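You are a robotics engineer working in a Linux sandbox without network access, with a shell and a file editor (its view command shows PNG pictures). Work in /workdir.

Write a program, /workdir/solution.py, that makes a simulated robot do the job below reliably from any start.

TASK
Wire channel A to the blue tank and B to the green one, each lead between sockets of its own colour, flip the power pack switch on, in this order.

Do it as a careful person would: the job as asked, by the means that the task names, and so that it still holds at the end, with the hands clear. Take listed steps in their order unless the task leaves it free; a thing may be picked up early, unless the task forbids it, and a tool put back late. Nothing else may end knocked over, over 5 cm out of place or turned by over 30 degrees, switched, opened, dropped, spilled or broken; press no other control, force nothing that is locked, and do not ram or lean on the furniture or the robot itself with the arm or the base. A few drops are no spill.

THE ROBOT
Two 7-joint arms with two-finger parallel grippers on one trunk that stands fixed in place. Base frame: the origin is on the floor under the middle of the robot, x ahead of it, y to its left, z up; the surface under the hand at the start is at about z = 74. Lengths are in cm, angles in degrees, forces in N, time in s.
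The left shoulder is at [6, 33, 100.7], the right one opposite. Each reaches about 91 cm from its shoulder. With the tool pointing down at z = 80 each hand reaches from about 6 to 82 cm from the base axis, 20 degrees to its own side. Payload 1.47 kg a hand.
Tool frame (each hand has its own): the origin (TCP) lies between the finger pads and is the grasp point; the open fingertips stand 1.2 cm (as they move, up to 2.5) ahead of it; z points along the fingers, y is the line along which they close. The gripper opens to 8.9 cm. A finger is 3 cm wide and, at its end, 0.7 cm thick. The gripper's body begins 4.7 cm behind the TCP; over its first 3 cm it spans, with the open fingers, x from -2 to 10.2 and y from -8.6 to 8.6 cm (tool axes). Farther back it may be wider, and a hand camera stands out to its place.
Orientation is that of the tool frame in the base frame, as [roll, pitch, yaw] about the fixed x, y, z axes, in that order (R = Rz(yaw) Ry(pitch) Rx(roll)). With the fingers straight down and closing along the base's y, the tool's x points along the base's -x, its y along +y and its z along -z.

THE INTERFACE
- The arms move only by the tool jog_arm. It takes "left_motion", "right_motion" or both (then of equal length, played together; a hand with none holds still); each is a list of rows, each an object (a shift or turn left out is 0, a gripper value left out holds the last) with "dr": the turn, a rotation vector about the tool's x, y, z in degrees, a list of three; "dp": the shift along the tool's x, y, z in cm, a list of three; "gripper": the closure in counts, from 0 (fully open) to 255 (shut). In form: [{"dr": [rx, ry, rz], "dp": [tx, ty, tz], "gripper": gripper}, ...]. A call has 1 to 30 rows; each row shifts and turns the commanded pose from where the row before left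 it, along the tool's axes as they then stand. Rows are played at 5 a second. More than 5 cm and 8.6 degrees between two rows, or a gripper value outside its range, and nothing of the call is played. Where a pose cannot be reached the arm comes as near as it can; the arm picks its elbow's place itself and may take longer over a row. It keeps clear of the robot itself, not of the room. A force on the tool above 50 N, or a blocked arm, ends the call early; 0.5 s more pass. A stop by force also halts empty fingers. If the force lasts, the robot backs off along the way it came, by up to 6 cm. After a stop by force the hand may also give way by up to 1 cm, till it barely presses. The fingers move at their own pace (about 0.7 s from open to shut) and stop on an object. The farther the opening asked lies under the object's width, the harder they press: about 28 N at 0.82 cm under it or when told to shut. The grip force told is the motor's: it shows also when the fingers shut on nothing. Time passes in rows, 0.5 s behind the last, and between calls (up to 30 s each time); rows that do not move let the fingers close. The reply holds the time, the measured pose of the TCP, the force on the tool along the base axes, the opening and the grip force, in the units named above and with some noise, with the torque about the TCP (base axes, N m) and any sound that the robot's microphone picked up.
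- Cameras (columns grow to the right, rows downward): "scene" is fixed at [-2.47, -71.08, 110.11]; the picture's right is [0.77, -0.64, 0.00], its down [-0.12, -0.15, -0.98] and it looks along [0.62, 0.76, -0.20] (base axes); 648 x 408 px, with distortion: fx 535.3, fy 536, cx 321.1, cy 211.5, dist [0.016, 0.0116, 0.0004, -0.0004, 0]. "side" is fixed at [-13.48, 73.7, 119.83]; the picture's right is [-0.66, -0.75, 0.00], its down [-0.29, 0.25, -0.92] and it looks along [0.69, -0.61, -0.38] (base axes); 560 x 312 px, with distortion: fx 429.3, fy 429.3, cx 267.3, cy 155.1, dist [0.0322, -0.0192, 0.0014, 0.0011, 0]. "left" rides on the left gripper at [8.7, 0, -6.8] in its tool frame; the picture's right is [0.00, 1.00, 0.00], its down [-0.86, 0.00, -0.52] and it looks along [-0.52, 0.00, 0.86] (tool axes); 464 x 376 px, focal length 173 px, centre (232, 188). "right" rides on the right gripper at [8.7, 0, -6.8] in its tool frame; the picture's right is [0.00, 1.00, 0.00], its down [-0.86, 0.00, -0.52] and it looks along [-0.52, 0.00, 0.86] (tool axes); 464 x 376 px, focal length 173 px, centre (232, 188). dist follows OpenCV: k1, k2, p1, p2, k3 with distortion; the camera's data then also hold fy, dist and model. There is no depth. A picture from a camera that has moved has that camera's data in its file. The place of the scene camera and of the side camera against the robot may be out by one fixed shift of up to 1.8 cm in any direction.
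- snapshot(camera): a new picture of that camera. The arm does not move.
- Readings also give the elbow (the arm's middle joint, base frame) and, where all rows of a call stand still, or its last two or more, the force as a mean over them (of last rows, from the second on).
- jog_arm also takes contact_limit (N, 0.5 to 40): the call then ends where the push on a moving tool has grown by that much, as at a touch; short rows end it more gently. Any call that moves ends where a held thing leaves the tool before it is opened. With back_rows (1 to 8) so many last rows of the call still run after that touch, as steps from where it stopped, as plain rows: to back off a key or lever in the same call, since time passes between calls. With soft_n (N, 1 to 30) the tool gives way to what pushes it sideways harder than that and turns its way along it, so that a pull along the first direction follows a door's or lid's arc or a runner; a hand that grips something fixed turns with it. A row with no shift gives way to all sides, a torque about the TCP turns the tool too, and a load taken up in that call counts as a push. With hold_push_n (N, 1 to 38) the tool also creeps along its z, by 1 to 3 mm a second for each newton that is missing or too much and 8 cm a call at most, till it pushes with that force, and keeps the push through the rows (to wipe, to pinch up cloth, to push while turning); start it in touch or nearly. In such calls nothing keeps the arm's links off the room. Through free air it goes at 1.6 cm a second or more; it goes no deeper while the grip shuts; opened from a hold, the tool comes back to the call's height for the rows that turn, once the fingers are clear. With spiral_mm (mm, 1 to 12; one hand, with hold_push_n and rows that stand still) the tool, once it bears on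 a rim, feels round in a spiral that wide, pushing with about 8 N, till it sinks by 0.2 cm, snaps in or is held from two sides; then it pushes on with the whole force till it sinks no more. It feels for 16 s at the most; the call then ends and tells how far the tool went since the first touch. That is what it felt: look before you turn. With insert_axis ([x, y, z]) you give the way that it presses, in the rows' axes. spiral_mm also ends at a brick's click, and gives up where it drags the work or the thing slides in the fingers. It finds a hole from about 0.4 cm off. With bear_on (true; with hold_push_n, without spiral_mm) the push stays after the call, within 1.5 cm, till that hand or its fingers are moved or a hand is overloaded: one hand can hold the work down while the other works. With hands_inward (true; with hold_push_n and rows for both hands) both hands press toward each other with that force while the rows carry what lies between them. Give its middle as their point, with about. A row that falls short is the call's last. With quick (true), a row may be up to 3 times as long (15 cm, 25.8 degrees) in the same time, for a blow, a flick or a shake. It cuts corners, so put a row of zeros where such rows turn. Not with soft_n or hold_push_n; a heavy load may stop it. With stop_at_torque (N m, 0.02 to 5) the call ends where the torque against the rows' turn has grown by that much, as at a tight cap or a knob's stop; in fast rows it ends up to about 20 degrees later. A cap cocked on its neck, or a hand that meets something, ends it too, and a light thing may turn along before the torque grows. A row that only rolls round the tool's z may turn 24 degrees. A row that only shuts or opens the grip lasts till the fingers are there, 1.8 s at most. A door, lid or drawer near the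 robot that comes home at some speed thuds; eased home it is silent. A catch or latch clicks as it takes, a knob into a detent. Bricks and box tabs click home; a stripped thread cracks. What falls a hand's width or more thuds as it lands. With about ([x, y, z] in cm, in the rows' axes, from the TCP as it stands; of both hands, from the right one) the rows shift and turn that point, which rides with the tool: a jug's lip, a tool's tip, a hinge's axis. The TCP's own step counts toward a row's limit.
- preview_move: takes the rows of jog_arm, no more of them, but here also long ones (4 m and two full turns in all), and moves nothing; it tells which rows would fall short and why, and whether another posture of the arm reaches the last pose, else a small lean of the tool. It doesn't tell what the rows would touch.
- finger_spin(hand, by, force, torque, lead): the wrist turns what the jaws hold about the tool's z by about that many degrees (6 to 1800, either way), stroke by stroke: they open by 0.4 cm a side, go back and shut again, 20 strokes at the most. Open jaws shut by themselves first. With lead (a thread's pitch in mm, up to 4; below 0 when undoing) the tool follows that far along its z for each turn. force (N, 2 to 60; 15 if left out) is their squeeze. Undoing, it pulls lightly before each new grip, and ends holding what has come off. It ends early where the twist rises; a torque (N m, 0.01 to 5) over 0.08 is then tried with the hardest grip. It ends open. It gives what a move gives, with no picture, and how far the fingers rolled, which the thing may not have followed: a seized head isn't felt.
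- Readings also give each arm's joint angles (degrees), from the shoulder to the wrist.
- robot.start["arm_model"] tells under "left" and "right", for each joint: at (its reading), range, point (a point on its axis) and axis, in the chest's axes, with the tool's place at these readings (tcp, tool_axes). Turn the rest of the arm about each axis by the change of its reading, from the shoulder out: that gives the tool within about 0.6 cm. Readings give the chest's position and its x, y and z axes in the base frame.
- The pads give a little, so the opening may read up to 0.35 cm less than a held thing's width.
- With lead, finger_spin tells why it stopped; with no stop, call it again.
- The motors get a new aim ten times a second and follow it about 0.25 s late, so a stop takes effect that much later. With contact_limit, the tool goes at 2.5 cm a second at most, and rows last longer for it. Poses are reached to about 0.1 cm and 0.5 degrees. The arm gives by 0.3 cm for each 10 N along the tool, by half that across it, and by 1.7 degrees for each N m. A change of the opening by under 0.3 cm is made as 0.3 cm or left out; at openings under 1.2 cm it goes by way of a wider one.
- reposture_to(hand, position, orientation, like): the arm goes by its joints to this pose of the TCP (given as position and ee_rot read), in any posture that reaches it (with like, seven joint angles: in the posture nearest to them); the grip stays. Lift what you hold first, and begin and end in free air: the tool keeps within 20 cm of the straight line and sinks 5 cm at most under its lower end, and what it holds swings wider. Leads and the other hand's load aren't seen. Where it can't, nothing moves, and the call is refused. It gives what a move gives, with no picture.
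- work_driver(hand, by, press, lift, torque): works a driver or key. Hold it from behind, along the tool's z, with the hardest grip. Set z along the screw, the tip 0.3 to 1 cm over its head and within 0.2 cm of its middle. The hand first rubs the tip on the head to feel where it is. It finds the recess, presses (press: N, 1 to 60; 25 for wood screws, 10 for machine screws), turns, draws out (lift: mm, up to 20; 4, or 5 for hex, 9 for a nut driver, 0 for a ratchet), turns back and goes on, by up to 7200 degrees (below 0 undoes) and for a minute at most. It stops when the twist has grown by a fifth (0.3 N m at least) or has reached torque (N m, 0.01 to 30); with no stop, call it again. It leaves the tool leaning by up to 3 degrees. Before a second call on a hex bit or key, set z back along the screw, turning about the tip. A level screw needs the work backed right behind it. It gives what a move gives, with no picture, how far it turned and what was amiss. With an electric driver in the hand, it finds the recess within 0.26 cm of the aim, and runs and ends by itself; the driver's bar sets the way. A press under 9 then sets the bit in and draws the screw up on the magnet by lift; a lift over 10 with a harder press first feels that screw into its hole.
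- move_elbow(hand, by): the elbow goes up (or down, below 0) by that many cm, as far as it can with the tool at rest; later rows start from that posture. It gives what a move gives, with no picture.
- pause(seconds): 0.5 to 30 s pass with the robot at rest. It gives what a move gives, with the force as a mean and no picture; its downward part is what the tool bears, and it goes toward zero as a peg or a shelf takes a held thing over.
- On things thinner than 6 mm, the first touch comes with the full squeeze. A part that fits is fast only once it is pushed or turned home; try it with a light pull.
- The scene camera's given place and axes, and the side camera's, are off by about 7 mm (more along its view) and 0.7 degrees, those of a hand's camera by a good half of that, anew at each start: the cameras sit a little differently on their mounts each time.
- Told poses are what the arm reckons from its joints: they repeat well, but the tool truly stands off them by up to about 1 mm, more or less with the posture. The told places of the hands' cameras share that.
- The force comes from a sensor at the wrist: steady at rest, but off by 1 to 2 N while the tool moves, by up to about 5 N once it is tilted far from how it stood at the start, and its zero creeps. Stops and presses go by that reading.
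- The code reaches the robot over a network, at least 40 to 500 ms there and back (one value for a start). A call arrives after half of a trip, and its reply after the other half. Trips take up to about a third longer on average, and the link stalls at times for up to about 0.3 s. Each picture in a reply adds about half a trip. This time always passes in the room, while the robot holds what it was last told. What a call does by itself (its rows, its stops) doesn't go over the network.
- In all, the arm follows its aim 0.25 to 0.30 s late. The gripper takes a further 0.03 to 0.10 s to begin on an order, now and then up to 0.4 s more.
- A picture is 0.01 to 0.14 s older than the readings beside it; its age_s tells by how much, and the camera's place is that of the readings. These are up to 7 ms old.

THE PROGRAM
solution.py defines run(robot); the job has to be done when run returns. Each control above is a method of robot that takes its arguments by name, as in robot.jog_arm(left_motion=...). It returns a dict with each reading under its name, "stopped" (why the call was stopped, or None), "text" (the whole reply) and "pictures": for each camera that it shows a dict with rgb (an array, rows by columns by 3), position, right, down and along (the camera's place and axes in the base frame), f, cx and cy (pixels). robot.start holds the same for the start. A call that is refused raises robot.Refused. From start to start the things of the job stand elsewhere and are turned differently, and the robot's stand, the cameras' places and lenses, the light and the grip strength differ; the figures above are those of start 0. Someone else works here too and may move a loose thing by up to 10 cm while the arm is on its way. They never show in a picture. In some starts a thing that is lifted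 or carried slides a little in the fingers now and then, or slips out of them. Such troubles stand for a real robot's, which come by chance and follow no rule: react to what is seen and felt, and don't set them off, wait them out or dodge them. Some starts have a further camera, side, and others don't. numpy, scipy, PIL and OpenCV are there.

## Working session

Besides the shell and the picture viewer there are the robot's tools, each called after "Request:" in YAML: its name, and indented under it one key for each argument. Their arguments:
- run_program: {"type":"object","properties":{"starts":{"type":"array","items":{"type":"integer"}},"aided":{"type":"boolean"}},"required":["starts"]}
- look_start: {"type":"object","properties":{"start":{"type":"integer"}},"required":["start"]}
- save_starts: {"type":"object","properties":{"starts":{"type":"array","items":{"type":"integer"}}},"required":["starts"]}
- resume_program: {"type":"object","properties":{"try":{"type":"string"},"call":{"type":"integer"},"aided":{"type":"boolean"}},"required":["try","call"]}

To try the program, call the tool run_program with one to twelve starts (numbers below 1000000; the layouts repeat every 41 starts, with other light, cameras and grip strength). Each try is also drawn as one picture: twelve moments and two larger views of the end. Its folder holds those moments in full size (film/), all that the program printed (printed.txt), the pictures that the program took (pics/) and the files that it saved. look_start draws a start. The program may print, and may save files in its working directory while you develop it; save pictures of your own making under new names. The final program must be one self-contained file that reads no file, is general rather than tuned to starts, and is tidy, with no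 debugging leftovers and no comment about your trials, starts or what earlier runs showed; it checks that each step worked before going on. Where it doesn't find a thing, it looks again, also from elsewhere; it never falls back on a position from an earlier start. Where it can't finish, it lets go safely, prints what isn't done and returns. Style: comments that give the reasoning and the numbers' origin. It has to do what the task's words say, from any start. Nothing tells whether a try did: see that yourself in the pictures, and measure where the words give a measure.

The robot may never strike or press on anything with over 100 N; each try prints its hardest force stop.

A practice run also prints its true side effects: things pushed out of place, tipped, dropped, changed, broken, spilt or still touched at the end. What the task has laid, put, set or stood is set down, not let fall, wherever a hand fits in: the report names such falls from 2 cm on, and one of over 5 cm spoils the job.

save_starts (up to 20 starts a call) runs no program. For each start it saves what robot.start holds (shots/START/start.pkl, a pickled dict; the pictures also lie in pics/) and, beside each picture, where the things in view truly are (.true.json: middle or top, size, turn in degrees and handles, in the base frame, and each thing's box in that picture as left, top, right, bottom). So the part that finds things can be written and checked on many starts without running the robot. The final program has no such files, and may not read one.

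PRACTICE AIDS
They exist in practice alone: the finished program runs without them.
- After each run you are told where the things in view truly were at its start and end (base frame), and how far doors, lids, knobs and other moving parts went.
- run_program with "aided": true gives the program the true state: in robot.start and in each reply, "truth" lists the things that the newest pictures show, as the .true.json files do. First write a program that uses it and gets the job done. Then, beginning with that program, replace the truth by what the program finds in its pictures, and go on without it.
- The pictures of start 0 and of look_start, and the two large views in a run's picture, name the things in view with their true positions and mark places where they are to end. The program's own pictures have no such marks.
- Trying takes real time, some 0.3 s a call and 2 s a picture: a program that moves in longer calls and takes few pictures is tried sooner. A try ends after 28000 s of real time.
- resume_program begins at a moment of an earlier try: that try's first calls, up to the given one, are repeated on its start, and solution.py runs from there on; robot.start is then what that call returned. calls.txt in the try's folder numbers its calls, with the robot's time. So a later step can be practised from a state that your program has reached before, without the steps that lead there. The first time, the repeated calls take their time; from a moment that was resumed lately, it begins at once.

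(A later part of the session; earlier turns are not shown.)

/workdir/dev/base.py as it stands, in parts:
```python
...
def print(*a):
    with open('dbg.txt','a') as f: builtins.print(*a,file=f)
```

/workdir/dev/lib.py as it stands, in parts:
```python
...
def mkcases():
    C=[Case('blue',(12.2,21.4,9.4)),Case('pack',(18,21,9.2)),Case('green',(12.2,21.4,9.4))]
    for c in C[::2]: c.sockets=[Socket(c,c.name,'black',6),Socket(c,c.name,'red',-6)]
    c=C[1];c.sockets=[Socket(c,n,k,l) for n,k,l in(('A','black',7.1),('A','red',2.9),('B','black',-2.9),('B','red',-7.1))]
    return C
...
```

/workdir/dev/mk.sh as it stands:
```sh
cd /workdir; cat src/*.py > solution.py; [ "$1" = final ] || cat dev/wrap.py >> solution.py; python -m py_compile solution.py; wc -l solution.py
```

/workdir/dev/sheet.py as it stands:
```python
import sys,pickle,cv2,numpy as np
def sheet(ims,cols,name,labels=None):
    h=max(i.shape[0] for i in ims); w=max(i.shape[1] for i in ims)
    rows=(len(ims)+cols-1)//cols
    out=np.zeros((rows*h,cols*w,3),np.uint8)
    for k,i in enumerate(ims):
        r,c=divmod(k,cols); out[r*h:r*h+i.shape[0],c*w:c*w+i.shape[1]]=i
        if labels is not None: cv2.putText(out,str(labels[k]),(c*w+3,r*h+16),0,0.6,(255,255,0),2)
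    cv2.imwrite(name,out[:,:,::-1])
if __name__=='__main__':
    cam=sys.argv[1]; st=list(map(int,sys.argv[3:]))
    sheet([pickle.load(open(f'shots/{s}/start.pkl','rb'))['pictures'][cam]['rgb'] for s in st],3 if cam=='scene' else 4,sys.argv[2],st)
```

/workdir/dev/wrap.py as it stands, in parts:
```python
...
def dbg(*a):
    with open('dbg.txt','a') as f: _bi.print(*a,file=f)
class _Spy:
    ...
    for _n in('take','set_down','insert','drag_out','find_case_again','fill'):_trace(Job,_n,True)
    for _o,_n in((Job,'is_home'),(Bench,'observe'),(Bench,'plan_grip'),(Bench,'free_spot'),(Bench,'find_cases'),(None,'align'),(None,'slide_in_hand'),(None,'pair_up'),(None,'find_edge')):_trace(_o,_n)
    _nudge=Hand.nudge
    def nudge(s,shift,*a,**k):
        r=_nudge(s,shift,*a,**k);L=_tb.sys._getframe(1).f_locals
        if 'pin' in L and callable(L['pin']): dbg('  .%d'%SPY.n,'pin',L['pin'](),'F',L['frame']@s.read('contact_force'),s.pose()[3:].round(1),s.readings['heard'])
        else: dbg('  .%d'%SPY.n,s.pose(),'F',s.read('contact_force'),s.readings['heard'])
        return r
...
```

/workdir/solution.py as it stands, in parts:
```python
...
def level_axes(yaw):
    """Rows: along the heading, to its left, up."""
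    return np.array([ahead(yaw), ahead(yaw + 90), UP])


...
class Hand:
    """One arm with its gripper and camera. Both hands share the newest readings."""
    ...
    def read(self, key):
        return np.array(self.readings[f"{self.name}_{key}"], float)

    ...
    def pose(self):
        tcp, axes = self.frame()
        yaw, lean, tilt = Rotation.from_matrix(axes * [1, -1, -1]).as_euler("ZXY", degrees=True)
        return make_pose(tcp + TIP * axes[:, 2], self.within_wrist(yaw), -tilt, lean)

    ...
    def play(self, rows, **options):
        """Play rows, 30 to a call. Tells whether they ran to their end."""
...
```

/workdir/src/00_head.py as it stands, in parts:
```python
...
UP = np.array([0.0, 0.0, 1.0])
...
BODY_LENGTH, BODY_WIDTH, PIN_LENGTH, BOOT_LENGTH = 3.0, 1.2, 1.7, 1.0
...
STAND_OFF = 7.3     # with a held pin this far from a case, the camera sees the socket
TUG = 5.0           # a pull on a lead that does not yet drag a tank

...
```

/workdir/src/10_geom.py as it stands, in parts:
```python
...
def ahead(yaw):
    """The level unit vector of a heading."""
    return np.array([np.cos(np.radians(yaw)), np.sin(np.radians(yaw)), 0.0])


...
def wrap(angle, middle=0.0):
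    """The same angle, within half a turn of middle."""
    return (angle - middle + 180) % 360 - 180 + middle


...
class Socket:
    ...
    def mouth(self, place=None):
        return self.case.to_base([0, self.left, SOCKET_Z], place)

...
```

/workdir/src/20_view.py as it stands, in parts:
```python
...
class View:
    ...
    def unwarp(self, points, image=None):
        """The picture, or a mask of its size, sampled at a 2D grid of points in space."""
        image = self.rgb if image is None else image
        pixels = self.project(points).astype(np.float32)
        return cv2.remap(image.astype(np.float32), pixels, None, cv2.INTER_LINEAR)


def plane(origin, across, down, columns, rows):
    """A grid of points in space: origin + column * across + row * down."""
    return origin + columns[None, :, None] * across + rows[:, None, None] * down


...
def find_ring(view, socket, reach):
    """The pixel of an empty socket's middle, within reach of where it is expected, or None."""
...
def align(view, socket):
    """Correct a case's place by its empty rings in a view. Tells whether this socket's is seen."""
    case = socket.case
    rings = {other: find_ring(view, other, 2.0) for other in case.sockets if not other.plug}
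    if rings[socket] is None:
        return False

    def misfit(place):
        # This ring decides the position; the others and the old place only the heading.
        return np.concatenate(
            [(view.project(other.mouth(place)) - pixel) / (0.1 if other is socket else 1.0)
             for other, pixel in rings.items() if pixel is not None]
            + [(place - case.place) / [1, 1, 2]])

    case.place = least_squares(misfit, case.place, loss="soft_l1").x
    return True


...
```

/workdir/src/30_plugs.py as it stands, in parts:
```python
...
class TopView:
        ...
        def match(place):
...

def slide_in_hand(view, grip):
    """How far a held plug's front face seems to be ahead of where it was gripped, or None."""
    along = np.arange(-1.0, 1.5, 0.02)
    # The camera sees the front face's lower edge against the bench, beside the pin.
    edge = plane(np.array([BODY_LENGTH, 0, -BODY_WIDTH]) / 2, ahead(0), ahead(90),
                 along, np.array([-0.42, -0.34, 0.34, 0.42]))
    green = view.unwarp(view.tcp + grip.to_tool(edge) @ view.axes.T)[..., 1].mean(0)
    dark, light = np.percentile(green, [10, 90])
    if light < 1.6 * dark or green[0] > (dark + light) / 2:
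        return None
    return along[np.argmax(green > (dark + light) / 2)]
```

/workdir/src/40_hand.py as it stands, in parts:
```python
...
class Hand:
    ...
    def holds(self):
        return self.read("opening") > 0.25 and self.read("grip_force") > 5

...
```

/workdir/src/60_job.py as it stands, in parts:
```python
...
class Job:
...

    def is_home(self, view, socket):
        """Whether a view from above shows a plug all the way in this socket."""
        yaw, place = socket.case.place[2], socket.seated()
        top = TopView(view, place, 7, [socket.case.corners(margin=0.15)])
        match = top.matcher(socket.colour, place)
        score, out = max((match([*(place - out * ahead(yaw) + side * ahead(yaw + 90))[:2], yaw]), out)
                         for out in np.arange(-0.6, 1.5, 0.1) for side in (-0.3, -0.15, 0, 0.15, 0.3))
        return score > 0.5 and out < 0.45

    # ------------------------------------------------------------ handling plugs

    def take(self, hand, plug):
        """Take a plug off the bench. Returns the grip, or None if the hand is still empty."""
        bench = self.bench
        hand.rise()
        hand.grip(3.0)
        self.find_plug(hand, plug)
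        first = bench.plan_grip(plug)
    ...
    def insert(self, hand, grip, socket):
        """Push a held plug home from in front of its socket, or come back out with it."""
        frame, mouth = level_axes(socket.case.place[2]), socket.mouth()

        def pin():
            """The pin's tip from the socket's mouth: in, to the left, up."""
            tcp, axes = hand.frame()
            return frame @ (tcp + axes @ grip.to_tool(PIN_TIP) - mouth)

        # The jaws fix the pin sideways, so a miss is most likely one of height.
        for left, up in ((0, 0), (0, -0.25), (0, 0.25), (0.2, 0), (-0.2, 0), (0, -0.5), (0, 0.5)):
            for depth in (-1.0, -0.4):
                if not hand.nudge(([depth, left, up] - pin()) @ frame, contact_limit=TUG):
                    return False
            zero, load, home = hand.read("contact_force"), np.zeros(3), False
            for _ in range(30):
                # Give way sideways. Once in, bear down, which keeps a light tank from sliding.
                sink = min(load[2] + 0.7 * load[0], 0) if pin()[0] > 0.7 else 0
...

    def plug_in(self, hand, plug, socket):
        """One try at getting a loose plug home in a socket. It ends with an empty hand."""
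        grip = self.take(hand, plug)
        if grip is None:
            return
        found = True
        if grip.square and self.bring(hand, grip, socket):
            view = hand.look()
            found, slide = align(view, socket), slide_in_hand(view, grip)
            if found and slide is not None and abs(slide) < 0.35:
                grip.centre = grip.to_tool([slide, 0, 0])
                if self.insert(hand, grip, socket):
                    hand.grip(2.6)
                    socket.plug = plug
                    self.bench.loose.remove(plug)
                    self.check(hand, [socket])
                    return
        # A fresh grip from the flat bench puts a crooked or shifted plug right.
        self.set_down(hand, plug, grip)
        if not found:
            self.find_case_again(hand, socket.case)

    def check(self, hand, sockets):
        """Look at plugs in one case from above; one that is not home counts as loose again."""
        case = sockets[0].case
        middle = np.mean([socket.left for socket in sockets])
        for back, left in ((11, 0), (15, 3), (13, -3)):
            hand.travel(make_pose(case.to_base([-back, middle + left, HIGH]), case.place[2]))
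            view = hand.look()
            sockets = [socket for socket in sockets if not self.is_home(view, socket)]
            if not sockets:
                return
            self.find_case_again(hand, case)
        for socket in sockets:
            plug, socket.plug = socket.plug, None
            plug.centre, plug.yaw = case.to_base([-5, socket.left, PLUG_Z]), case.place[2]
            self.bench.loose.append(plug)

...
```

```bash
cd /workdir && cat > dev/e8.py <<'EOF'
def run(robot):
    R=dict(robot.start);robot.start['pictures']=robot.snapshot(camera='left')['pictures'];h=Hand(robot,R,'left')
    frame=level_axes(12.39);mouth=np.array([49.89,25.2,78.8])+6*frame[1];tip=np.array([.33,0,2.32])+3.2*np.array([.985,0,.174])
    def pin(): t,a=h.frame();return frame@(t+a@tip-mouth)
    def step(*ds,pitch=0):
        t,a=h.frame()
        h.play([{'dp':(np.array(d)@frame@a).tolist(),'dr':[0,pitch,0]} for d in ds],about=tip.tolist())
        t,a=h.frame();F=h.read('contact_force');load=frame@F;M=frame@(100*h.read('moment')-np.cross(a@tip,F))
        tr=robot.snapshot(camera='side')['truth'] if load[0]<-9 or R['heard'] else []
        if pin()[0]>.6: dbg('@',pin(),'F',load.round(1),'M',M.round(0),h.pose()[3:].round(1),R['heard'],[(t['centre'],t['tilt']) for t in tr if 'blue' in t['name'] or ('plug' in t['name'] and t['centre'][2]>77)])
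        return load,M
    load=M=np.zeros(3)
    if V==1:
        for i in range(24):
            want=max(0,(-load[0]+3-11)/.85)
            load,M=step([.22 if load[0]>-8 else .15,.02*load[1],.02*(load[2]+1.5*(load[0]<-8)-min(want,9))],pitch=.03*M[1]*(load[0]<-3))
            if R['heard'] or load[0]<-30 or pin()[0]>2.4:break
    if V==2:
        while pin()[0]<.45: load,M=step([.22,.02*load[1],.02*load[2]])
        step([2.0,0,LIFT])
EOF
(cat src/[0-4]*.py; echo "V=1"; cat dev/e8.py dev/wrap.py) > solution.py
```

```text
(no output)
```

Request:
resume_program:
  try: "011_start17"
  call: 25
  aided: true

```text
start 17: the program ran to its end; ended at 65 s after 21 calls; force stops 0; side effects: bl black lead0 a is still touched; picture: runs/014_start17/film.png
truly, at the start (base frame, cm): red lead middle [28.6, 22.9, 74.2]; red plug middle [28.7, 7.0, 74.6], turned 101.0 degrees; red plug middle [33.6, 7.8, 74.6], turned 103.0 degrees; black lead middle [47.2, 27.8, 74.2]; black plug middle [36.7, 15.9, 74.6], turned 61.0 degrees; black plug middle [40.9, 13.2, 74.6], turned 55.0 degrees; black lead middle [39.0, -17.4, 74.3]; black plug middle [29.6, -4.9, 74.6], turned 97.0 degrees; black plug middle [33.9, -2.2, 74.6], turned 116.0 degrees; red lead middle [35.3, -19.3, 74.4]; red plug middle [40.9, -4.8, 74.6], turned -121.0 degrees; red plug middle [45.4, -6.9, 74.6], turned -114.0 degrees; power pack switch middle [59.0, 0.4, 83.4], turned to -12.0 degrees (shut -12.0, open 12.0); blue blotting tank middle [55.8, 26.5, 79.3], turned -78.0 degrees; green blotting tank middle [58.6, -24.3, 79.3], turned -107.0 degrees; power pack middle [65.6, 1.4, 78.6], turned -81.0 degrees
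truly, at the end (base frame, cm): red lead middle [28.6, 22.9, 74.2]; red plug middle [28.7, 7.0, 74.6], turned 101.0 degrees; red plug middle [33.6, 7.8, 74.6], turned 103.0 degrees; black lead middle [48.0, 31.5, 74.9]; black plug middle [47.3, 30.8, 78.8], turned -113.0 degrees; black plug middle [40.9, 13.2, 74.6], turned 45.0 degrees; black lead middle [39.0, -17.4, 74.3]; black plug middle [29.6, -4.9, 74.6], turned 97.0 degrees; black plug middle [33.9, -2.2, 74.6], turned 116.0 degrees; red lead middle [35.3, -19.3, 74.4]; red plug middle [40.9, -4.8, 74.6], turned -121.0 degrees; red plug middle [45.4, -6.9, 74.6], turned -114.0 degrees; power pack switch middle [59.0, 0.4, 83.4], turned to -12.0 degrees (shut -12.0, open 12.0); blue blotting tank middle [55.8, 26.5, 79.3], turned -78.0 degrees; power pack middle [65.6, 1.4, 78.6], turned -81.0 degrees; green blotting tank middle [58.6, -24.3, 79.3], turned -107.0 degrees
truly, parts that move: power pack switch turns from -12 (shut) to 12 (open) degrees: -12 at the start, -12 to -12 on the way, -12 at the end
```

```bash
cd /workdir && grep '@' runs/014_start17/dbg.txt | cut -c1-200; (cat src/[0-4]*.py; echo "V=2;LIFT=0.1"; cat dev/e8.py dev/wrap.py) > solution.py
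```

```text
@ [ 0.89 -0.02 -0.04] F [-5.5 -0.5  1.4] M [2. 2. 3.] [12.   0.4  9.8]  []
@ [ 0.99 -0.01 -0.02] F [-6.9 -0.2  2.1] M [2. 3. 2.] [12.   0.4  9.8]  []
@ [ 1.03  0.   -0.03] F [-9.6 -0.3  3.5] M [2. 3. 3.] [12.   0.5  9.7]  [([46.8, 30.7, 78.8], 90), ([55.8, 26.5, 79.3], 0)]
@ [ 1.08 -0.03 -0.02] F [-11.3   0.    2.8] M [-7.  6.  0.] [11.9  0.5  9.5]  [([46.9, 30.7, 78.8], 90), ([55.8, 26.5, 79.3], 0)]
@ [ 1.13 -0.03 -0.03] F [-13.4  -0.6   3.5] M [-1.  3.  2.] [12.3  0.4  9.6]  [([46.9, 30.7, 78.8], 90), ([55.8, 26.5, 79.3], 0)]
@ [ 1.16 -0.03 -0.02] F [-15.6   0.9   4.8] M [-4.  1.  1.] [12.4  0.4  9.5]  [([47.0, 30.7, 78.8], 90), ([55.8, 26.5, 79.3], 0)]
@ [ 1.22 -0.04 -0.02] F [-18.2   0.4   7.4] M [-7.  4.  0.] [12.2  0.4  9.7]  [([47.0, 30.7, 78.8], 90), ([55.8, 26.5, 79.3], 0)]
@ [ 1.49 -0.02 -0.02] F [-15.5   0.1   6. ] M [-6.  2.  1.] [12.2  0.3  9.8] snap [([47.3, 30.8, 78.8], 90), ([55.8, 26.5, 79.3], 0)]
```

Request:
resume_program:
  try: "011_start17"
  call: 25
  aided: true

```text
start 17: the program ran to its end; ended at 57 s after 8 calls; force stops 0; side effects: bl black lead0 a is still touched; picture: runs/015_start17/film.png
truly, at the start (base frame, cm): red lead middle [28.6, 22.9, 74.2]; red plug middle [28.7, 7.0, 74.6], turned 101.0 degrees; red plug middle [33.6, 7.8, 74.6], turned 103.0 degrees; black lead middle [47.2, 27.8, 74.2]; black plug middle [36.7, 15.9, 74.6], turned 61.0 degrees; black plug middle [40.9, 13.2, 74.6], turned 55.0 degrees; black lead middle [39.0, -17.4, 74.3]; black plug middle [29.6, -4.9, 74.6], turned 97.0 degrees; black plug middle [33.9, -2.2, 74.6], turned 116.0 degrees; red lead middle [35.3, -19.3, 74.4]; red plug middle [40.9, -4.8, 74.6], turned -121.0 degrees; red plug middle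 [45.4, -6.9, 74.6], turned -114.0 degrees; power pack switch middle [59.0, 0.4, 83.4], turned to -12.0 degrees (shut -12.0, open 12.0); blue blotting tank middle [55.8, 26.5, 79.3], turned -78.0 degrees; green blotting tank middle [58.6, -24.3, 79.3], turned -107.0 degrees; power pack middle [65.6, 1.4, 78.6], turned -81.0 degrees
truly, at the end (base frame, cm): red lead middle [28.6, 22.9, 74.2]; red plug middle [28.7, 7.0, 74.6], turned 101.0 degrees; red plug middle [33.6, 7.8, 74.6], turned 103.0 degrees; black lead middle [48.0, 31.6, 74.9]; black plug middle [47.5, 30.8, 78.8], turned -60.0 degrees; black plug middle [40.9, 13.2, 74.6], turned 47.0 degrees; black lead middle [39.0, -17.4, 74.3]; black plug middle [29.6, -4.9, 74.6], turned 97.0 degrees; black plug middle [33.9, -2.2, 74.6], turned 116.0 degrees; red lead middle [35.3, -19.3, 74.4]; red plug middle [40.9, -4.8, 74.6], turned -121.0 degrees; red plug middle [45.4, -6.9, 74.6], turned -114.0 degrees; power pack switch middle [59.0, 0.4, 83.4], turned to -12.0 degrees (shut -12.0, open 12.0); blue blotting tank middle [55.8, 26.5, 79.3], turned -78.0 degrees; power pack middle [65.6, 1.4, 78.6], turned -81.0 degrees; green blotting tank middle [58.6, -24.3, 79.3], turned -107.0 degrees
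truly, parts that move: power pack switch turns from -12 (shut) to 12 (open) degrees: -12 at the start, -12 to -12 on the way, -12 at the end
```

```bash
cd /workdir && grep '@' runs/015_start17/dbg.txt | cut -c1-200
```

```text
@ [ 1.7  -0.02 -0.11] F [-22.1  -0.3  10.6] M [-4.  3.  4.] [12.1  0.4  8.8] snap [([47.5, 30.8, 78.8], 90), ([55.8, 26.5, 79.3], 0)]
```

```bash
cd /workdir && cat > dev/t.py <<'EOF'
exec(open('dev/lib.py').read())
ims=[];lab=[]
for run,idxs,ci,si,place in(('011_start4',[9],0,0,[57.92,31.55,-.17]),('011_start4',[13,15,17],1,0,[56.84,4.57,14.81]),('011_start17',[16,18,20],0,0,[49.52,25.01,15]),('011_start4',[13],1,1,[56.84,4.57,14.81])):
    L,cams,V=load('runs/'+run);C=mkcases();c=C[ci];c.place=np.array(place);s=c.sockets[si]
    for i in idxs:
        v=V[i];yaw=c.place[2]
        g=plane(s.mouth()+.6*UP,ahead(yaw-90),-ahead(yaw),np.arange(-3,3,.03),np.arange(-2,7,.03))
        ims.append(v.unwarp(g).astype(np.uint8));lab.append(run+' %d'%i)
sheet(ims,8,'view/a.png',lab)
EOF
python dev/t.py
```

```text
(no output)
```

View /workdir/view/a.png

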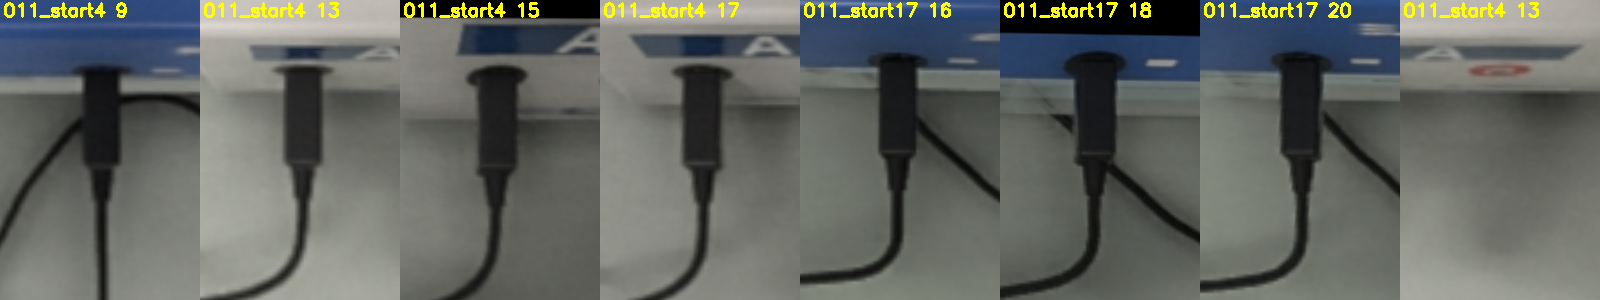

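```bash
cd /workdir && python - <<'EOF'
import re
def sub(path,old,new):
    s=open(path).read(); assert s.count(old)==1,(path,old[:40],s.count(old)); open(path,'w').write(s.replace(old,new))
def between(path,a,b,new):
    s=open(path).read(); i=s.index(a); j=s.index(b,i) if b else len(s); open(path,'w').write(s[:i]+new+s[j:])
open('dev/ed.py','w').write('''def sub(path,old,new):
    s=open(path).read(); assert s.count(old)==1,(path,old[:40],s.count(old)); open(path,'w').write(s.replace(old,new))
def between(path,a,b,new):
    s=open(path).read(); i=s.index(a); j=s.index(b,i+1) if b else len(s); open(path,'w').write(s[:i]+new+s[j:])
HEAD,GEOM,VIEW,PLUGS,HAND,BENCH,JOB=['src/'+n+'.py' for n in '00_head 10_geom 20_view 30_plugs 40_hand 50_bench 60_job'.split()]
''')
exec(open('dev/ed.py').read())
between(JOB,'    def is_home','    # ------------------------------------------------------------ handling','')
sub(PLUGS,'def slide_in_hand','''def is_seated(view, socket):
    """Whether a view from above shows a plug standing straight out of this socket."""
    yaw, margin = socket.case.place[2], 8       # the case's place may be 8 mm out
    across, out = np.arange(-2, 2.05, 0.1), np.arange(0, 5.3, 0.1)
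    top = plane(socket.mouth() + BODY_WIDTH / 2 * UP, ahead(yaw - 90), -ahead(yaw), across, out)
    beside = np.abs(across) > np.where(out < BODY_LENGTH, BODY_WIDTH / 2, 0.25)[:, None]
    model = cv2.GaussianBlur(beside.astype(np.float32), (0, 0), 1)[margin:-margin, margin:-margin]
    return cv2.matchTemplate(view.unwarp(top)[..., 1], model, cv2.TM_CCOEFF_NORMED).max() > 0.72


def slide_in_hand''')
sub(JOB,'not self.is_home(view, socket)','not is_seated(view, socket)')
sub(VIEW,'''    case = socket.case
    rings = {other: find_ring(view, other, 2.0) for other in case.sockets if not other.plug}
    if rings[socket] is None:
        return False
''','''    case, before = socket.case, socket.case.place
    # Seen steeply from above, a ring that stands a little farther off seems far higher up.
    for farther in (0, 1, -0.8, 2.2):
        case.place = before + farther * ahead(before[2])
        rings = {other: find_ring(view, other, 2.0) for other in case.sockets if not other.plug}
        if rings[socket] is not None:
            break
    else:
        case.place = before
        return False
''')
between(JOB,'        # The jaws fix the pin sideways','    def plug_in','''        def load():
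            return frame @ (hand.read("contact_force") - zero)

        def feel_in():
            """Go in by small steps, giving way sideways. Tells whether the pin is in the hole."""
            for _ in range(10):
                hand.nudge(np.r_[0.22, (GIVE * load())[1:]] @ frame)
                # The hole is free for 0.3 cm; from there on its springs rub with 4 to 7 N.
                if -load()[0] > (6.5 if pin()[0] < 0.28 else 13):
                    return False
                if pin()[0] > 0.55:
                    return True

        # The jaws fix the pin sideways, so a miss is most likely one of height.
        for left, up in ((0, 0), (0, -0.25), (0, 0.25), (0.2, 0), (-0.2, 0), (0, -0.5), (0, 0.5)):
            for depth in (-1.0, -0.4):
                if not hand.nudge(([depth, left, up] - pin()) @ frame, contact_limit=TUG):
                    return False
            zero = hand.read("contact_force")
            entered = feel_in()
            for push in (22, 27, 32) if entered else ():
                # In one go the plug has no time to creep in the jaws. The wrist's give makes
                # the pin bear down with half the push, which keeps a light tank from sliding.
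                rest = max(PIN_LENGTH - pin()[0], 0.4) + GIVE[0] * (push + load()[0])
                hand.nudge(np.array([rest, 0, 0.1]) @ frame, 3.0)
                home = "snap" in hand.readings["heard"]
                hand.nudge(GIVE * load() * [0.9, 1, 0] @ frame - 0.1 * UP, 3.0)
                if home:
                    return True
                hand.nudge(GIVE * load() @ frame)
            hand.nudge((GIVE[0] * load()[0] - 0.6 - pin()[0]) * frame[0], 0.4)
            if entered or not hand.holds():
                break
        return False

''')
sub(HEAD,'TUG = 5.0 ','GIVE = np.array([0.04, 0.02, 0.02])     # cm that a held pin yields to 1 N: along it, sideways, up\nTUG = 5.0 ')
sub('dev/wrap.py',"(Job,'is_home')","(None,'is_seated')")
sub('dev/wrap.py',"""if 'pin' in L and callable(L['pin']): dbg('  .%d'%SPY.n,'pin',L['pin'](),'F',L['frame']@s.read('contact_force'),s.pose()[3:].round(1),s.readings['heard'])""","""if 'pin' in L and callable(L['pin']): dbg('  .%d'%SPY.n,'pin',L['pin'](),'F',(L['frame']@s.read('contact_force')).round(1),s.pose()[3:].round(1),'g',s.read('grip_force'),s.readings['heard'])""")
EOF
cat > dev/t.py <<'EOF'
exec(open('dev/lib.py').read())
import inspect
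src=open('src/30_plugs.py').read();i=src.index('def is_seated');exec(src[i:src.index('def slide_in')].replace('.max() > 0.72','.max()'))
for run,idxs,ci,place in(('011_start4',[9],0,[57.92,31.55,-.17]),('011_start4',[13,15,17],1,[56.84,4.57,14.81]),('011_start17',[16,18,20],0,[49.52,25.01,15])):
    L,cams,V=load('runs/'+run);C=mkcases();c=C[ci];c.place=np.array(place)
    for i in idxs: print(run,i,[round(float(is_seated(V[i],s)),2) for s in c.sockets])
EOF
python dev/t.py; sh dev/mk.sh
```

```text
011_start4 9 [0.81, 0.3]
011_start4 13 [0.9, 0.37, 0.28, 0.3]
011_start4 15 [0.87, 0.29, 0.28, 0.28]
011_start4 17 [0.91, 0.18, 0.34, 0.29]
011_start17 16 [0.82, 0.29]
011_start17 18 [0.81, 0.33]
011_start17 20 [0.86, 0.31]
1267 solution.py
```

```bash
cd /workdir && sed -i 's/max() > 0.72/max() > 0.6/' src/30_plugs.py && sh dev/mk.sh && cat > dev/sum.py <<'EOF'
import sys,re,glob
for run in sorted(sum((glob.glob('/workdir/runs/'+a+'*') if '_' not in a else ['/workdir/runs/'+a] for a in sys.argv[1:]),[])):
    out=[];pl=0;last=''
    for l in open(run+'/dbg.txt'):
        n=re.match(r'#(\d+) t(\S+)',l)
        if n:last=n.group(1);tt=n.group(2)
        if l.startswith('>> fill'): out.append('\n #%s '%last+re.search(r'> <(\w+ \w+)',l).group(1)+':')
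        elif l.startswith('== take'):
            m=re.search(r'grip \[(.*?)\] (\S+) (\w+)',l)
            out.append('take-' if not m else 'T' if m.group(3)=='True' else 't(l%.0f,t%.0f,z%.1f)'%tuple(float(m.group(1).split()[i]) for i in(4,5,2)))
        elif re.match('>> (set_down|drag_out|find_case_again|untangle|switch_on)',l): out.append(l.split()[1]+'#'+last)
        elif l.startswith('== align') and 'False' in l: out.append('align-')
        elif l.startswith('== is_seated') and 'False' in l: out.append('seated-')
        elif l.startswith('== slide'): out.append('s'+l.split()[-1])
        elif ' pin ' in l:
            v=[list(map(float,x.split())) for x in re.findall(r'\[(.*?)\]',l)[:2]]
            if .5<v[0][0]<.95: pl=v[1][0]
            if v[0][0]<.28 and v[1][0]<-6.5: out.append('miss')
            if 'snap' in l or v[1][0]<-13: out.append('[p%.1f d%.2f F%.0f,%.0f,%.0f g%s%s]'%(-pl,v[0][0],-v[1][0],v[1][1],v[1][2],l.split(' g ')[1].split()[0],' ok' if 'snap' in l else ''))
        elif n:
            rest=l.rsplit(']',1)[1].strip() if l.count(']')==4 else l.split(']',4)[4].strip()
            if rest: out.append('<#%s %s %s>'%(last,'/'.join(x for x in l.split()[4].split('/')[-3:] if x not in('move','plug_in')),rest[:22]))
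            if l.split()[2]=='rep': out.append('REPOSTURE#'+last)
        elif 'Error' in l or 'click' in l: out.append(l.strip()[-60:])
    print(run.split('/')[-1],'t',tt,' '.join(out));print('  ',open(run+'/printed.txt').read().strip().split('\n')[-1])
EOF
```

```text
1267 solution.py
```

Request:
run_program:
  starts: [4,17,8,10]
  aided: true

```text
start 4: the program ran to its end; ended at 496 s after 309 calls; force stops 0; side effects: none; picture: runs/016_start4/film.png
truly, at the start (base frame, cm): red lead middle [39.6, 40.2, 74.2]; red plug middle [33.0, 25.8, 74.6], turned 76.0 degrees; red plug middle [37.8, 24.4, 74.6], turned 78.0 degrees; black lead middle [48.7, 25.1, 74.2]; black plug middle [40.1, 11.8, 74.6], turned 70.0 degrees; black plug middle [44.6, 9.8, 74.6], turned 64.0 degrees; black lead middle [37.1, -13.6, 74.3]; black plug middle [31.8, 1.4, 74.6], turned 83.0 degrees; black plug middle [36.7, 2.3, 74.6], turned 133.0 degrees; red lead middle [42.1, -24.5, 74.3]; red plug middle [42.5, -8.7, 74.6], turned -102.0 degrees; red plug middle [47.3, -9.5, 74.6], turned 72.0 degrees; power pack switch middle [59.1, 5.1, 83.4], turned to -12.0 degrees (shut -12.0, open 12.0)
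truly, at the end (base frame, cm): red lead middle [42.7, 16.4, 76.1]; red plug middle [57.0, 25.5, 78.8], turned 135.0 degrees; red plug middle [55.0, 7.0, 78.8], turned 164.0 degrees; black lead middle [51.1, 27.9, 76.0]; black plug middle [57.0, 37.5, 78.8], turned 100.0 degrees; black plug middle [54.0, 11.1, 78.8], turned 151.0 degrees; black lead middle [46.8, -11.5, 76.2]; black plug middle [62.2, -15.9, 78.8], turned 23.0 degrees; black plug middle [56.5, 1.4, 78.8], turned 64.0 degrees; red lead middle [48.1, -17.0, 76.2]; red plug middle [62.3, -27.8, 78.8], turned -25.0 degrees; red plug middle [57.6, -2.6, 78.8], turned 38.0 degrees; power pack switch middle [59.3, 5.1, 83.4], turned to 12.0 degrees (shut -12.0, open 12.0); blue blotting tank middle [64.2, 31.5, 79.3], turned -90.0 degrees
truly, parts that move: power pack switch turns from -12 (shut) to 12 (open) degrees: -12 at the start, -12 to 12 on the way, 12 at the end
Done: finding the things
Done: wiring channel A to the blue tank
Done: wiring channel B to the green tank
Done: switching the power pack on

start 17: the program ran to its end; ended at 440 s after 294 calls; force stops 0; side effects: none; picture: runs/016_start17/film.png
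truly, at the start (base frame, cm): red lead middle [28.6, 22.9, 74.2]; red plug middle [28.7, 7.0, 74.6], turned 101.0 degrees; red plug middle [33.6, 7.8, 74.6], turned 103.0 degrees; black lead middle [47.2, 27.8, 74.2]; black plug middle [36.7, 15.9, 74.6], turned 61.0 degrees; black plug middle [40.9, 13.2, 74.6], turned 55.0 degrees; black lead middle [39.0, -17.4, 74.3]; black plug middle [29.6, -4.9, 74.6], turned 97.0 degrees; black plug middle [33.9, -2.2, 74.6], turned 116.0 degrees; red lead middle [35.3, -19.3, 74.4]; red plug middle [40.9, -4.8, 74.6], turned -121.0 degrees; red plug middle [45.4, -6.9, 74.6], turned -114.0 degrees; power pack switch middle [59.0, 0.4, 83.4], turned to -12.0 degrees (shut -12.0, open 12.0); blue blotting tank middle [55.8, 26.5, 79.3], turned -78.0 degrees; green blotting tank middle [58.6, -24.3, 79.3], turned -107.0 degrees; power pack middle [65.6, 1.4, 78.6], turned -81.0 degrees
truly, at the end (base frame, cm): red lead middle [39.3, 7.6, 76.1]; red plug middle [50.3, 19.0, 78.8], turned -118.0 degrees; red plug middle [55.1, 2.8, 78.8], turned 123.0 degrees; black lead middle [47.3, 24.9, 75.6]; black plug middle [47.6, 30.7, 78.8], turned 152.0 degrees; black plug middle [54.4, 6.9, 78.8], turned 117.0 degrees; black lead middle [41.7, -12.8, 75.9]; black plug middle [54.1, -16.7, 78.8], turned 44.0 degrees; black plug middle [56.0, -3.0, 78.8], turned 7.0 degrees; red lead middle [41.0, -14.7, 76.4]; red plug middle [50.7, -28.2, 78.8], turned 28.0 degrees; red plug middle [56.6, -7.1, 78.8], turned -13.0 degrees; power pack switch middle [59.1, 0.4, 83.4], turned to 12.0 degrees (shut -12.0, open 12.0); blue blotting tank middle [56.0, 26.5, 79.3], turned -77.0 degrees; green blotting tank middle [59.4, -24.5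, 79.3], turned -106.0 degrees
truly, parts that move: power pack switch turns from -12 (shut) to 12 (open) degrees: -12 at the start, -12 to 12 on the way, 12 at the end
Done: finding the things
Done: wiring channel A to the blue tank
Done: wiring channel B to the green tank
Done: switching the power pack on

start 8: the program ran to its end; ended at 696 s after 327 calls; force stops 0; side effects: none; picture: runs/016_start8/film.png
truly, at the start (base frame, cm): red lead middle [50.1, 26.7, 74.2]; red plug middle [41.0, 13.7, 74.6], turned 66.0 degrees; red plug middle [45.5, 11.5, 74.6], turned 67.0 degrees; black lead middle [55.5, 14.4, 74.2]; black plug middle [51.7, -1.0, 74.6], turned 89.0 degrees; black plug middle [56.7, -1.4, 74.6], turned 83.0 degrees; black lead middle [44.3, -30.4, 74.2]; black plug middle [39.7, -15.2, 74.6], turned 105.0 degrees; black plug middle [44.7, -14.6, 74.6], turned 91.0 degrees; red lead middle [58.0, -28.7, 74.2]; red plug middle [51.4, -14.3, 74.6], turned 110.0 degrees; red plug middle [56.3, -12.9, 74.6], turned 105.0 degrees; power pack switch middle [66.6, -0.1, 83.4], turned to -12.0 degrees (shut -12.0, open 12.0)
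truly, at the end (base frame, cm): red lead middle [50.2, 11.7, 76.1]; red plug middle [64.9, 19.7, 78.8], turned 161.0 degrees; red plug middle [62.7, 2.4, 78.8], turned 145.0 degrees; black lead middle [58.8, 22.7, 76.0]; black plug middle [63.8, 31.6, 78.8], turned 104.0 degrees; black plug middle [62.2, 6.5, 78.8], turned 115.0 degrees; black lead middle [36.6, -3.4, 73.1]; black plug middle [51.1, -6.1, 74.6], turned 141.0 degrees; black plug middle [48.7, -15.6, 74.6], turned 93.0 degrees; red lead middle [50.5, -16.5, 75.7]; red plug middle [62.8, -25.3, 78.8], turned 27.0 degrees; red plug middle [63.9, -7.6, 78.8], turned -52.0 degrees; power pack switch middle [66.6, -0.1, 83.4], turned to -12.0 degrees (shut -12.0, open 12.0)
truly, parts that move: power pack switch turns from -12 (shut) to 12 (open) degrees: -12 at the start, -12 to -12 on the way, -12 at the end
Done: finding the things
Done: wiring channel A to the blue tank
Stopped: the black plug would not go home at green. Not done: wiring channel B to the green tank, switching the power pack on

start 10: the program ran to its end; ended at 411 s after 255 calls; force stops 0; side effects: none; picture: runs/016_start10/film.png
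truly, at the start (base frame, cm): red lead middle [36.9, 26.0, 74.2]; red plug middle [37.2, 10.1, 74.6], turned 102.0 degrees; red plug middle [42.2, 11.0, 74.6], turned 103.0 degrees; black lead middle [48.0, 13.1, 74.2]; black plug middle [43.4, -2.1, 74.6], turned 86.0 degrees; black plug middle [48.3, -2.8, 74.6], turned 80.0 degrees; black lead middle [31.5, -25.5, 73.4]; black plug middle [36.0, -10.3, 74.6], turned -48.0 degrees; black plug middle [40.5, -12.5, 74.6], turned -20.0 degrees; red lead middle [44.8, -30.2, 74.2]; red plug middle [48.5, -14.8, 74.6], turned 73.0 degrees; red plug middle [53.1, -16.7, 74.6], turned 67.0 degrees; power pack switch middle [62.8, -5.4, 83.4], turned to -12.0 degrees (shut -12.0, open 12.0); blue blotting tank middle [64.8, 21.7, 79.3], turned -79.0 degrees
truly, at the end (base frame, cm): red lead middle [45.5, 5.2, 76.1]; red plug middle [59.4, 14.3, 78.8], turned 148.0 degrees; red plug middle [58.9, -2.9, 78.8], turned 23.0 degrees; black lead middle [50.8, 17.7, 76.3]; black plug middle [56.8, 26.0, 78.8], turned 116.0 degrees; black plug middle [58.4, 1.3, 78.8], turned 134.0 degrees; black lead middle [31.0, -24.9, 72.9]; black plug middle [36.6, -10.3, 74.6], turned -119.0 degrees; black plug middle [40.5, -12.6, 74.6], turned -70.0 degrees; red lead middle [38.4, -23.0, 74.5]; red plug middle [43.1, -6.1, 74.7], turned -111.0 degrees; red plug middle [53.5, -16.7, 74.6], turned -22.0 degrees; power pack switch middle [62.8, -5.3, 83.4], turned to -12.0 degrees (shut -12.0, open 12.0); blue blotting tank middle [65.2, 21.8, 79.3], turned -77.0 degrees
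truly, parts that move: power pack switch turns from -12 (shut) to 12 (open) degrees: -12 at the start, -12 to -12 on the way, -12 at the end
Done: finding the things
Done: wiring channel A to the blue tank
Stopped: the red plug would not go home at green. Not done: wiring channel B to the green tank, switching the power pack on
```

```bash
cd /workdir; python dev/sum.py 016
```

```text
016_start10 t 411/609 
 #11 blue black: T s-0.16 [p3.5 d1.61 F19,1,5 g28.1 ok] 
 #36 A black: T s-0.16 [p4.1 d1.63 F19,5,4 g27.5 ok] 
 #62 blue red: T s0.08 [p2.7 d2.20 F8,-0,1 g28.2 ok] 
 #88 A red: T s0.06 [p4.5 d1.65 F18,7,2 g28.2 ok] 
 #121 green red: t(l0,t0,z74.1) set_down#131 t(l-0,t0,z74.2) set_down#144 t(l0,t-0,z74.1) set_down#157 t(l0,t0,z74.1) set_down#170 t(l0,t-0,z74.0) set_down#183 t(l0,t-0,z74.1) set_down#196 t(l-0,t0,z74.1) set_down#209 t(l-0,t0,z74.1) set_down#222 t(l-0,t0,z74.2) set_down#235 t(l-0,t0,z74.1) set_down#248
   Stopped: the red plug would not go home at green. Not done: wiring channel B to the green tank, switching the power pack on
016_start17 t 440/721 
 #19 blue black: T s0.06 [p5.5 d1.64 F19,1,6 g27.7 ok] 
 #45 A black: T s0.12 [p5.8 d1.63 F20,5,7 g27.3 ok] 
 #71 blue red: T s0.12 [p3.6 d1.79 F15,0,1 g28.0 ok] 
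 #97 A red: T s0.14 [p5.4 d1.65 F20,5,5 g28.1 ok] 
 #130 green red: t(l0,t-0,z74.1) set_down#140 T s0.06 [p5.9 d1.60 F20,-1,6 g27.3] [p5.9 d2.19 F18,-5,4 g27.6 ok] 
 #171 B red: t(l0,t0,z74.2) set_down#182 t(l0,t0,z74.2) set_down#195 T s0.14 [p2.9 d1.61 F22,-2,6 g27.8 ok] 
 #222 green black: T s-0.04 [p4.5 d2.05 F10,3,-1 g28.0 ok] 
 #247 B black: T s-0.06 [p4.6 d1.60 F21,-4,4 g27.9 ok]  [61.53  0.86 84.28  8.82  0.45 25.6 ] F [2.6 1.6 2.7] click
   Done: switching the power pack on
016_start4 t 496/797 
 #11 blue black: T s0.02 [p4.2 d1.72 F16,-2,1 g27.8 ok] 
 #35 A black: T s0.02 [p6.0 d1.63 F22,3,6 g27.8 ok] 
 #62 blue red: T s0.06 [p3.4 d1.74 F22,0,10 g27.9 ok] 
 #87 A red: T s0.06 [p5.4 d1.54 F16,4,3 g28.1 ok] 
 #120 green red: t(l0,t-0,z74.1) set_down#130 t(l-0,t0,z74.1) set_down#143 t(l0,t-0,z74.2) set_down#156 <#157 set_down/carry stopped in row 6 (righ> <#158 set_down stopped in row 1 (righ> t(l0,t-0,z74.1) set_down#170 t(l-0,t-0,z74.2) set_down#183 T s0.10 [p4.8 d1.70 F23,0,9 g28.1 ok] 
 #211 B red: T s0.04 [p8.8 d1.69 F21,-2,7 g27.7 ok] 
 #237 green black: T s0.00 [p3.1 d1.78 F18,-0,3 g27.7 ok] 
 #262 B black: T s0.02 [p3.5 d1.64 F21,-5,5 g27.9 ok] 1.66  5.81 84.27 15.07 -0.27 25.6 ] F [-0.3 -1.8  6.6] click
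   Done: switching the power pack on
016_start8 t 696/1283 
 #15 blue black: T s-0.12 [p3.8 d1.70 F20,0,5 g27.8 ok] 
 #40 A black: T s0.00 [p5.2 d1.64 F22,5,6 g27.8 ok] 
 #66 blue red: T s0.02 [p2.6 d1.73 F16,2,4 g28.1 ok] 
 #91 A red: T s0.04 [p4.7 d1.63 F18,5,3 g27.8 ok] 
 #124 green red: T s0.04 [p2.8 d1.56 F21,-6,6 g27.6 ok] 
 #149 B red: T s0.08 [p3.1 d1.61 F25,-2,7 g27.7 ok] 
 #174 green black: T <#186 bring/carry stopped in row 28 (rig> set_down#186 T <#200 bring/carry stopped in row 11 (rig> set_down#200 T <#214 bring/carry stopped in row 11 (rig> set_down#214 T <#230 bring/carry stopped in row 12 (rig> set_down#230 T <#244 bring/carry stopped in row 12 (rig> set_down#244 T <#258 bring/carry stopped in row 12 (rig> set_down#258 T <#274 bring/carry stopped in row 12 (rig> set_down#274 T <#290 bring/carry stopped in row 12 (rig> set_down#290 T <#304 bring/carry stopped in row 12 (rig> set_down#304 T <#320 bring/carry stopped in row 12 (rig> set_down#320
   Stopped: the black plug would not go home at green. Not done: wiring channel B to the green tank, switching the power pack on
```

```bash
cd /workdir && sed -n '/^#121 /,/^#146 /p' runs/016_start10/dbg.txt | cut -c1-210 | grep -v '^  \.' | head -50
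```

```text
#121 t180/290 jog l wire/park/travel/move [35.89, 42.35, 102.53] [-179.8, -10.1, -89.7] F [0.4, -0.1, -0.2] op 2.6 [ 74 -83 -49 129 -48 109 -53]  
>> fill [<red [ 48.34 -15.3 ] 67> <green red [ 67.62 -29.3   -4.13]>]
>> take [<red [ 48.34 -15.3 ] 67>]
#122 t182/291 jog r plug_in/take/grip [36.04, -42.38, 102.57] [179.8, -9.8, 90.3] F [-0.2, -0.4, -0.2] op 3.0 [ 29 -42 -40 134 -16  81 -90]  
#123 t185/292 jog r take/find_plug/travel/move [48.21, -15.8, 89.99] [-179.8, -10.1, 66.8] F [-0.3, -0.2, 0.0] op 3.0 [ 45  -2 -26 133  10  43 -54]  
#124 SNAP 24 right find_plug/observe
== observe [] -> [<black [ 40.6  -13.01] 60> <black [ 36.11 -10.89] 60> <red [ 48.27 -15.26] 67> <red [ 52.89 -17.13] 67>]
== plan_grip [<red [ 48.27 -15.26] 67>] -> <grip [ 48.17 -15.49  74.38  67.34   0.    10.  ] 3.0 True None>
#125 t187/295 jog r take/travel/move [47.96, -15.87, 89.88] [-179.8, -10.0, 66.8] F [-0.1, -0.3, 0.1] op 3.0 [ 45  -3 -26 134  10  42 -54]  
#126 t188/296 jog r plug_in/take/move [48.12, -15.94, 81.85] [180.0, -9.6, 67.3] F [-0.2, -0.3, 0.2] op 3.0 [ 44   8 -24 137  21  30 -64]  
#127 SNAP 25 right take/observe
== observe [] -> [<black [ 40.62 -12.9 ] 62> <black [ 36.09 -10.76] 60> <red [ 48.29 -15.26] 68> <red [ 52.91 -17.19] 67>]
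== plan_grip [<red [ 48.29 -15.26] 68>] -> <grip [ 47.61 -16.92  74.12  67.6    0.     0.  ] 3.0 False None>
#128 t190/298 jog r plug_in/take/grip [48.08, -15.93, 81.88] [180.0, -9.6, 67.4] F [-0.3, -0.4, 0.4] op 3.0 [ 44   8 -24 137  21  30 -64]  
#129 t192/299 jog r plug_in/take/move [47.58, -16.95, 79.07] [180.0, -0.4, 67.7] F [-0.1, 0.1, 0.1] op 3.0 [ 50  15 -28 134  13  34 -56]  
#131 t195/302 jog r plug_in/take/grip [47.54, -16.84, 76.62] [-180.0, -0.4, 67.8] F [0.0, -0.2, 0.2] op 1.2 [ 48  18 -26 134  16  30 -58]  
== take  -> <grip [ 47.55 -16.82  74.12  67.8    0.     0.4 ] 3.0 False [1.73 0.   2.03]>
>> set_down [<red [ 48.29 -15.26] 68> <grip [ 47.55 -16.82  74.12  67.8    0.     0.4 ] 3.0 False [1.73 0.   2.03]>]
== free_spot [[ 47.55 -16.82  74.12  67.8    0.     0.4 ] 67.80] -> [ 42.5  -19.82  74.6 ]
#132 t204/320 jog r set_down/carry/move [42.49, -19.89, 76.75] [-180.0, -0.3, 67.8] F [0.0, 0.0, -0.1] op 1.2 [ 48   9 -27 146  10  26 -56]  
#133 t206/322 jog r plug_in/set_down/grip [42.49, -19.89, 76.75] [-180.0, -0.3, 67.8] F [-0.2, -0.2, 0.1] op 3.0 [ 48   9 -27 146  10  26 -56]  
#134 t207/323 jog r set_down/rise/move [42.47, -19.9, 89.96] [-180.0, -0.3, 67.7] F [-0.2, -0.2, -0.3] op 3.0 [ 52 -12 -32 140  -8  51 -42]  
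== set_down  -> None
>> take [<red [ 42.49 -19.88] 68>]
#135 t208/323 jog r plug_in/take/grip [42.49, -19.86, 89.97] [-180.0, -0.3, 67.8] F [-0.2, -0.4, -0.2] op 3.0 [ 52 -12 -32 140  -8  51 -42]  
#136 t209/324 jog r take/find_plug/travel/move [42.35, -20.27, 90.01] [179.9, -9.9, 67.8] F [-0.3, -0.2, 0.1] op 3.0 [ 51 -18 -35 146  -4  42 -48]  
#137 SNAP 26 right find_plug/observe
== observe [] -> [<black [ 40.48 -12.98] 61> <black [ 36.26 -11.03] 54> <red [ 43.16 -18.22] 69> <red [ 52.91 -17.  ] 67>]
== plan_grip [<red [ 43.16 -18.22] 69>] -> <grip [ 43.07 -18.45  74.38  69.08   0.    10.  ] 3.0 True None>
#138 t211/327 jog r take/travel/move [42.88, -18.85, 89.97] [179.9, -9.9, 69.1] F [-0.2, -0.1, 0.1] op 3.0 [ 53 -16 -35 145  -2  42 -49]  
#139 t212/327 jog r plug_in/take/move [42.97, -18.87, 81.76] [-180.0, -10.0, 69.1] F [-0.3, -0.1, 0.2] op 3.0 [ 58  -2 -39 149  14  27 -63]  
#140 SNAP 27 right take/observe
== observe [] -> [<black [ 40.71 -13.05] 58> <black [ 36.3 -10.9] 56> <red [ 43.21 -18.21] 69> <red [ 52.95 -16.97] 68>]
== plan_grip [<red [ 43.21 -18.21] 69>] -> <grip [ 43.93 -16.35  74.12  69.12   0.     0.  ] 3.0 False None>
#141 t214/330 jog r plug_in/take/grip [42.95, -18.85, 81.8] [180.0, -10.1, 69.1] F [-0.1, -0.3, 0.1] op 3.0 [ 58  -2 -39 149  14  27 -63]  
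#142 t216/331 jog r plug_in/take/move [43.95, -16.28, 79.09] [179.9, 0.0, 69.0] F [0.2, -0.4, 0.2] op 3.0 [ 60  10 -36 140  11  32 -53]  
#144 t219/334 jog r plug_in/take/grip [43.91, -16.42, 76.67] [179.9, -0.1, 69.0] F [-0.1, 0.0, 0.0] op 1.2 [ 58  14 -33 140  17  28 -58]  
== take  -> <grip [ 43.92 -16.42  74.17  69.    -0.1    0.1 ] 3.0 False [-1.93 -0.    2.07]>
>> set_down [<red [ 43.21 -18.21] 69> <grip [ 43.92 -16.42  74.17  69.    -0.1    0.1 ] 3.0 False [-1.93 -0.    2.07]>]
== free_spot [[ 43.92 -16.42  74.17  69.    -0.1    0.1 ] 69.00] -> [ 46.5  -11.42  74.6 ]
#145 t226/349 jog r set_down/carry/move [46.47, -11.4, 76.68] [179.9, -0.1, 69.0] F [-0.2, -0.2, 0.2] op 1.2 [ 60  22 -32 131  21  32 -56]  
#146 t227/351 jog r plug_in/set_down/grip [46.47, -11.4, 76.68] [179.9, -0.1, 69.0] F [-0.2, -0.1, 0.3] op 3.0 [ 60  22 -32 131  21  32 -56]  
```

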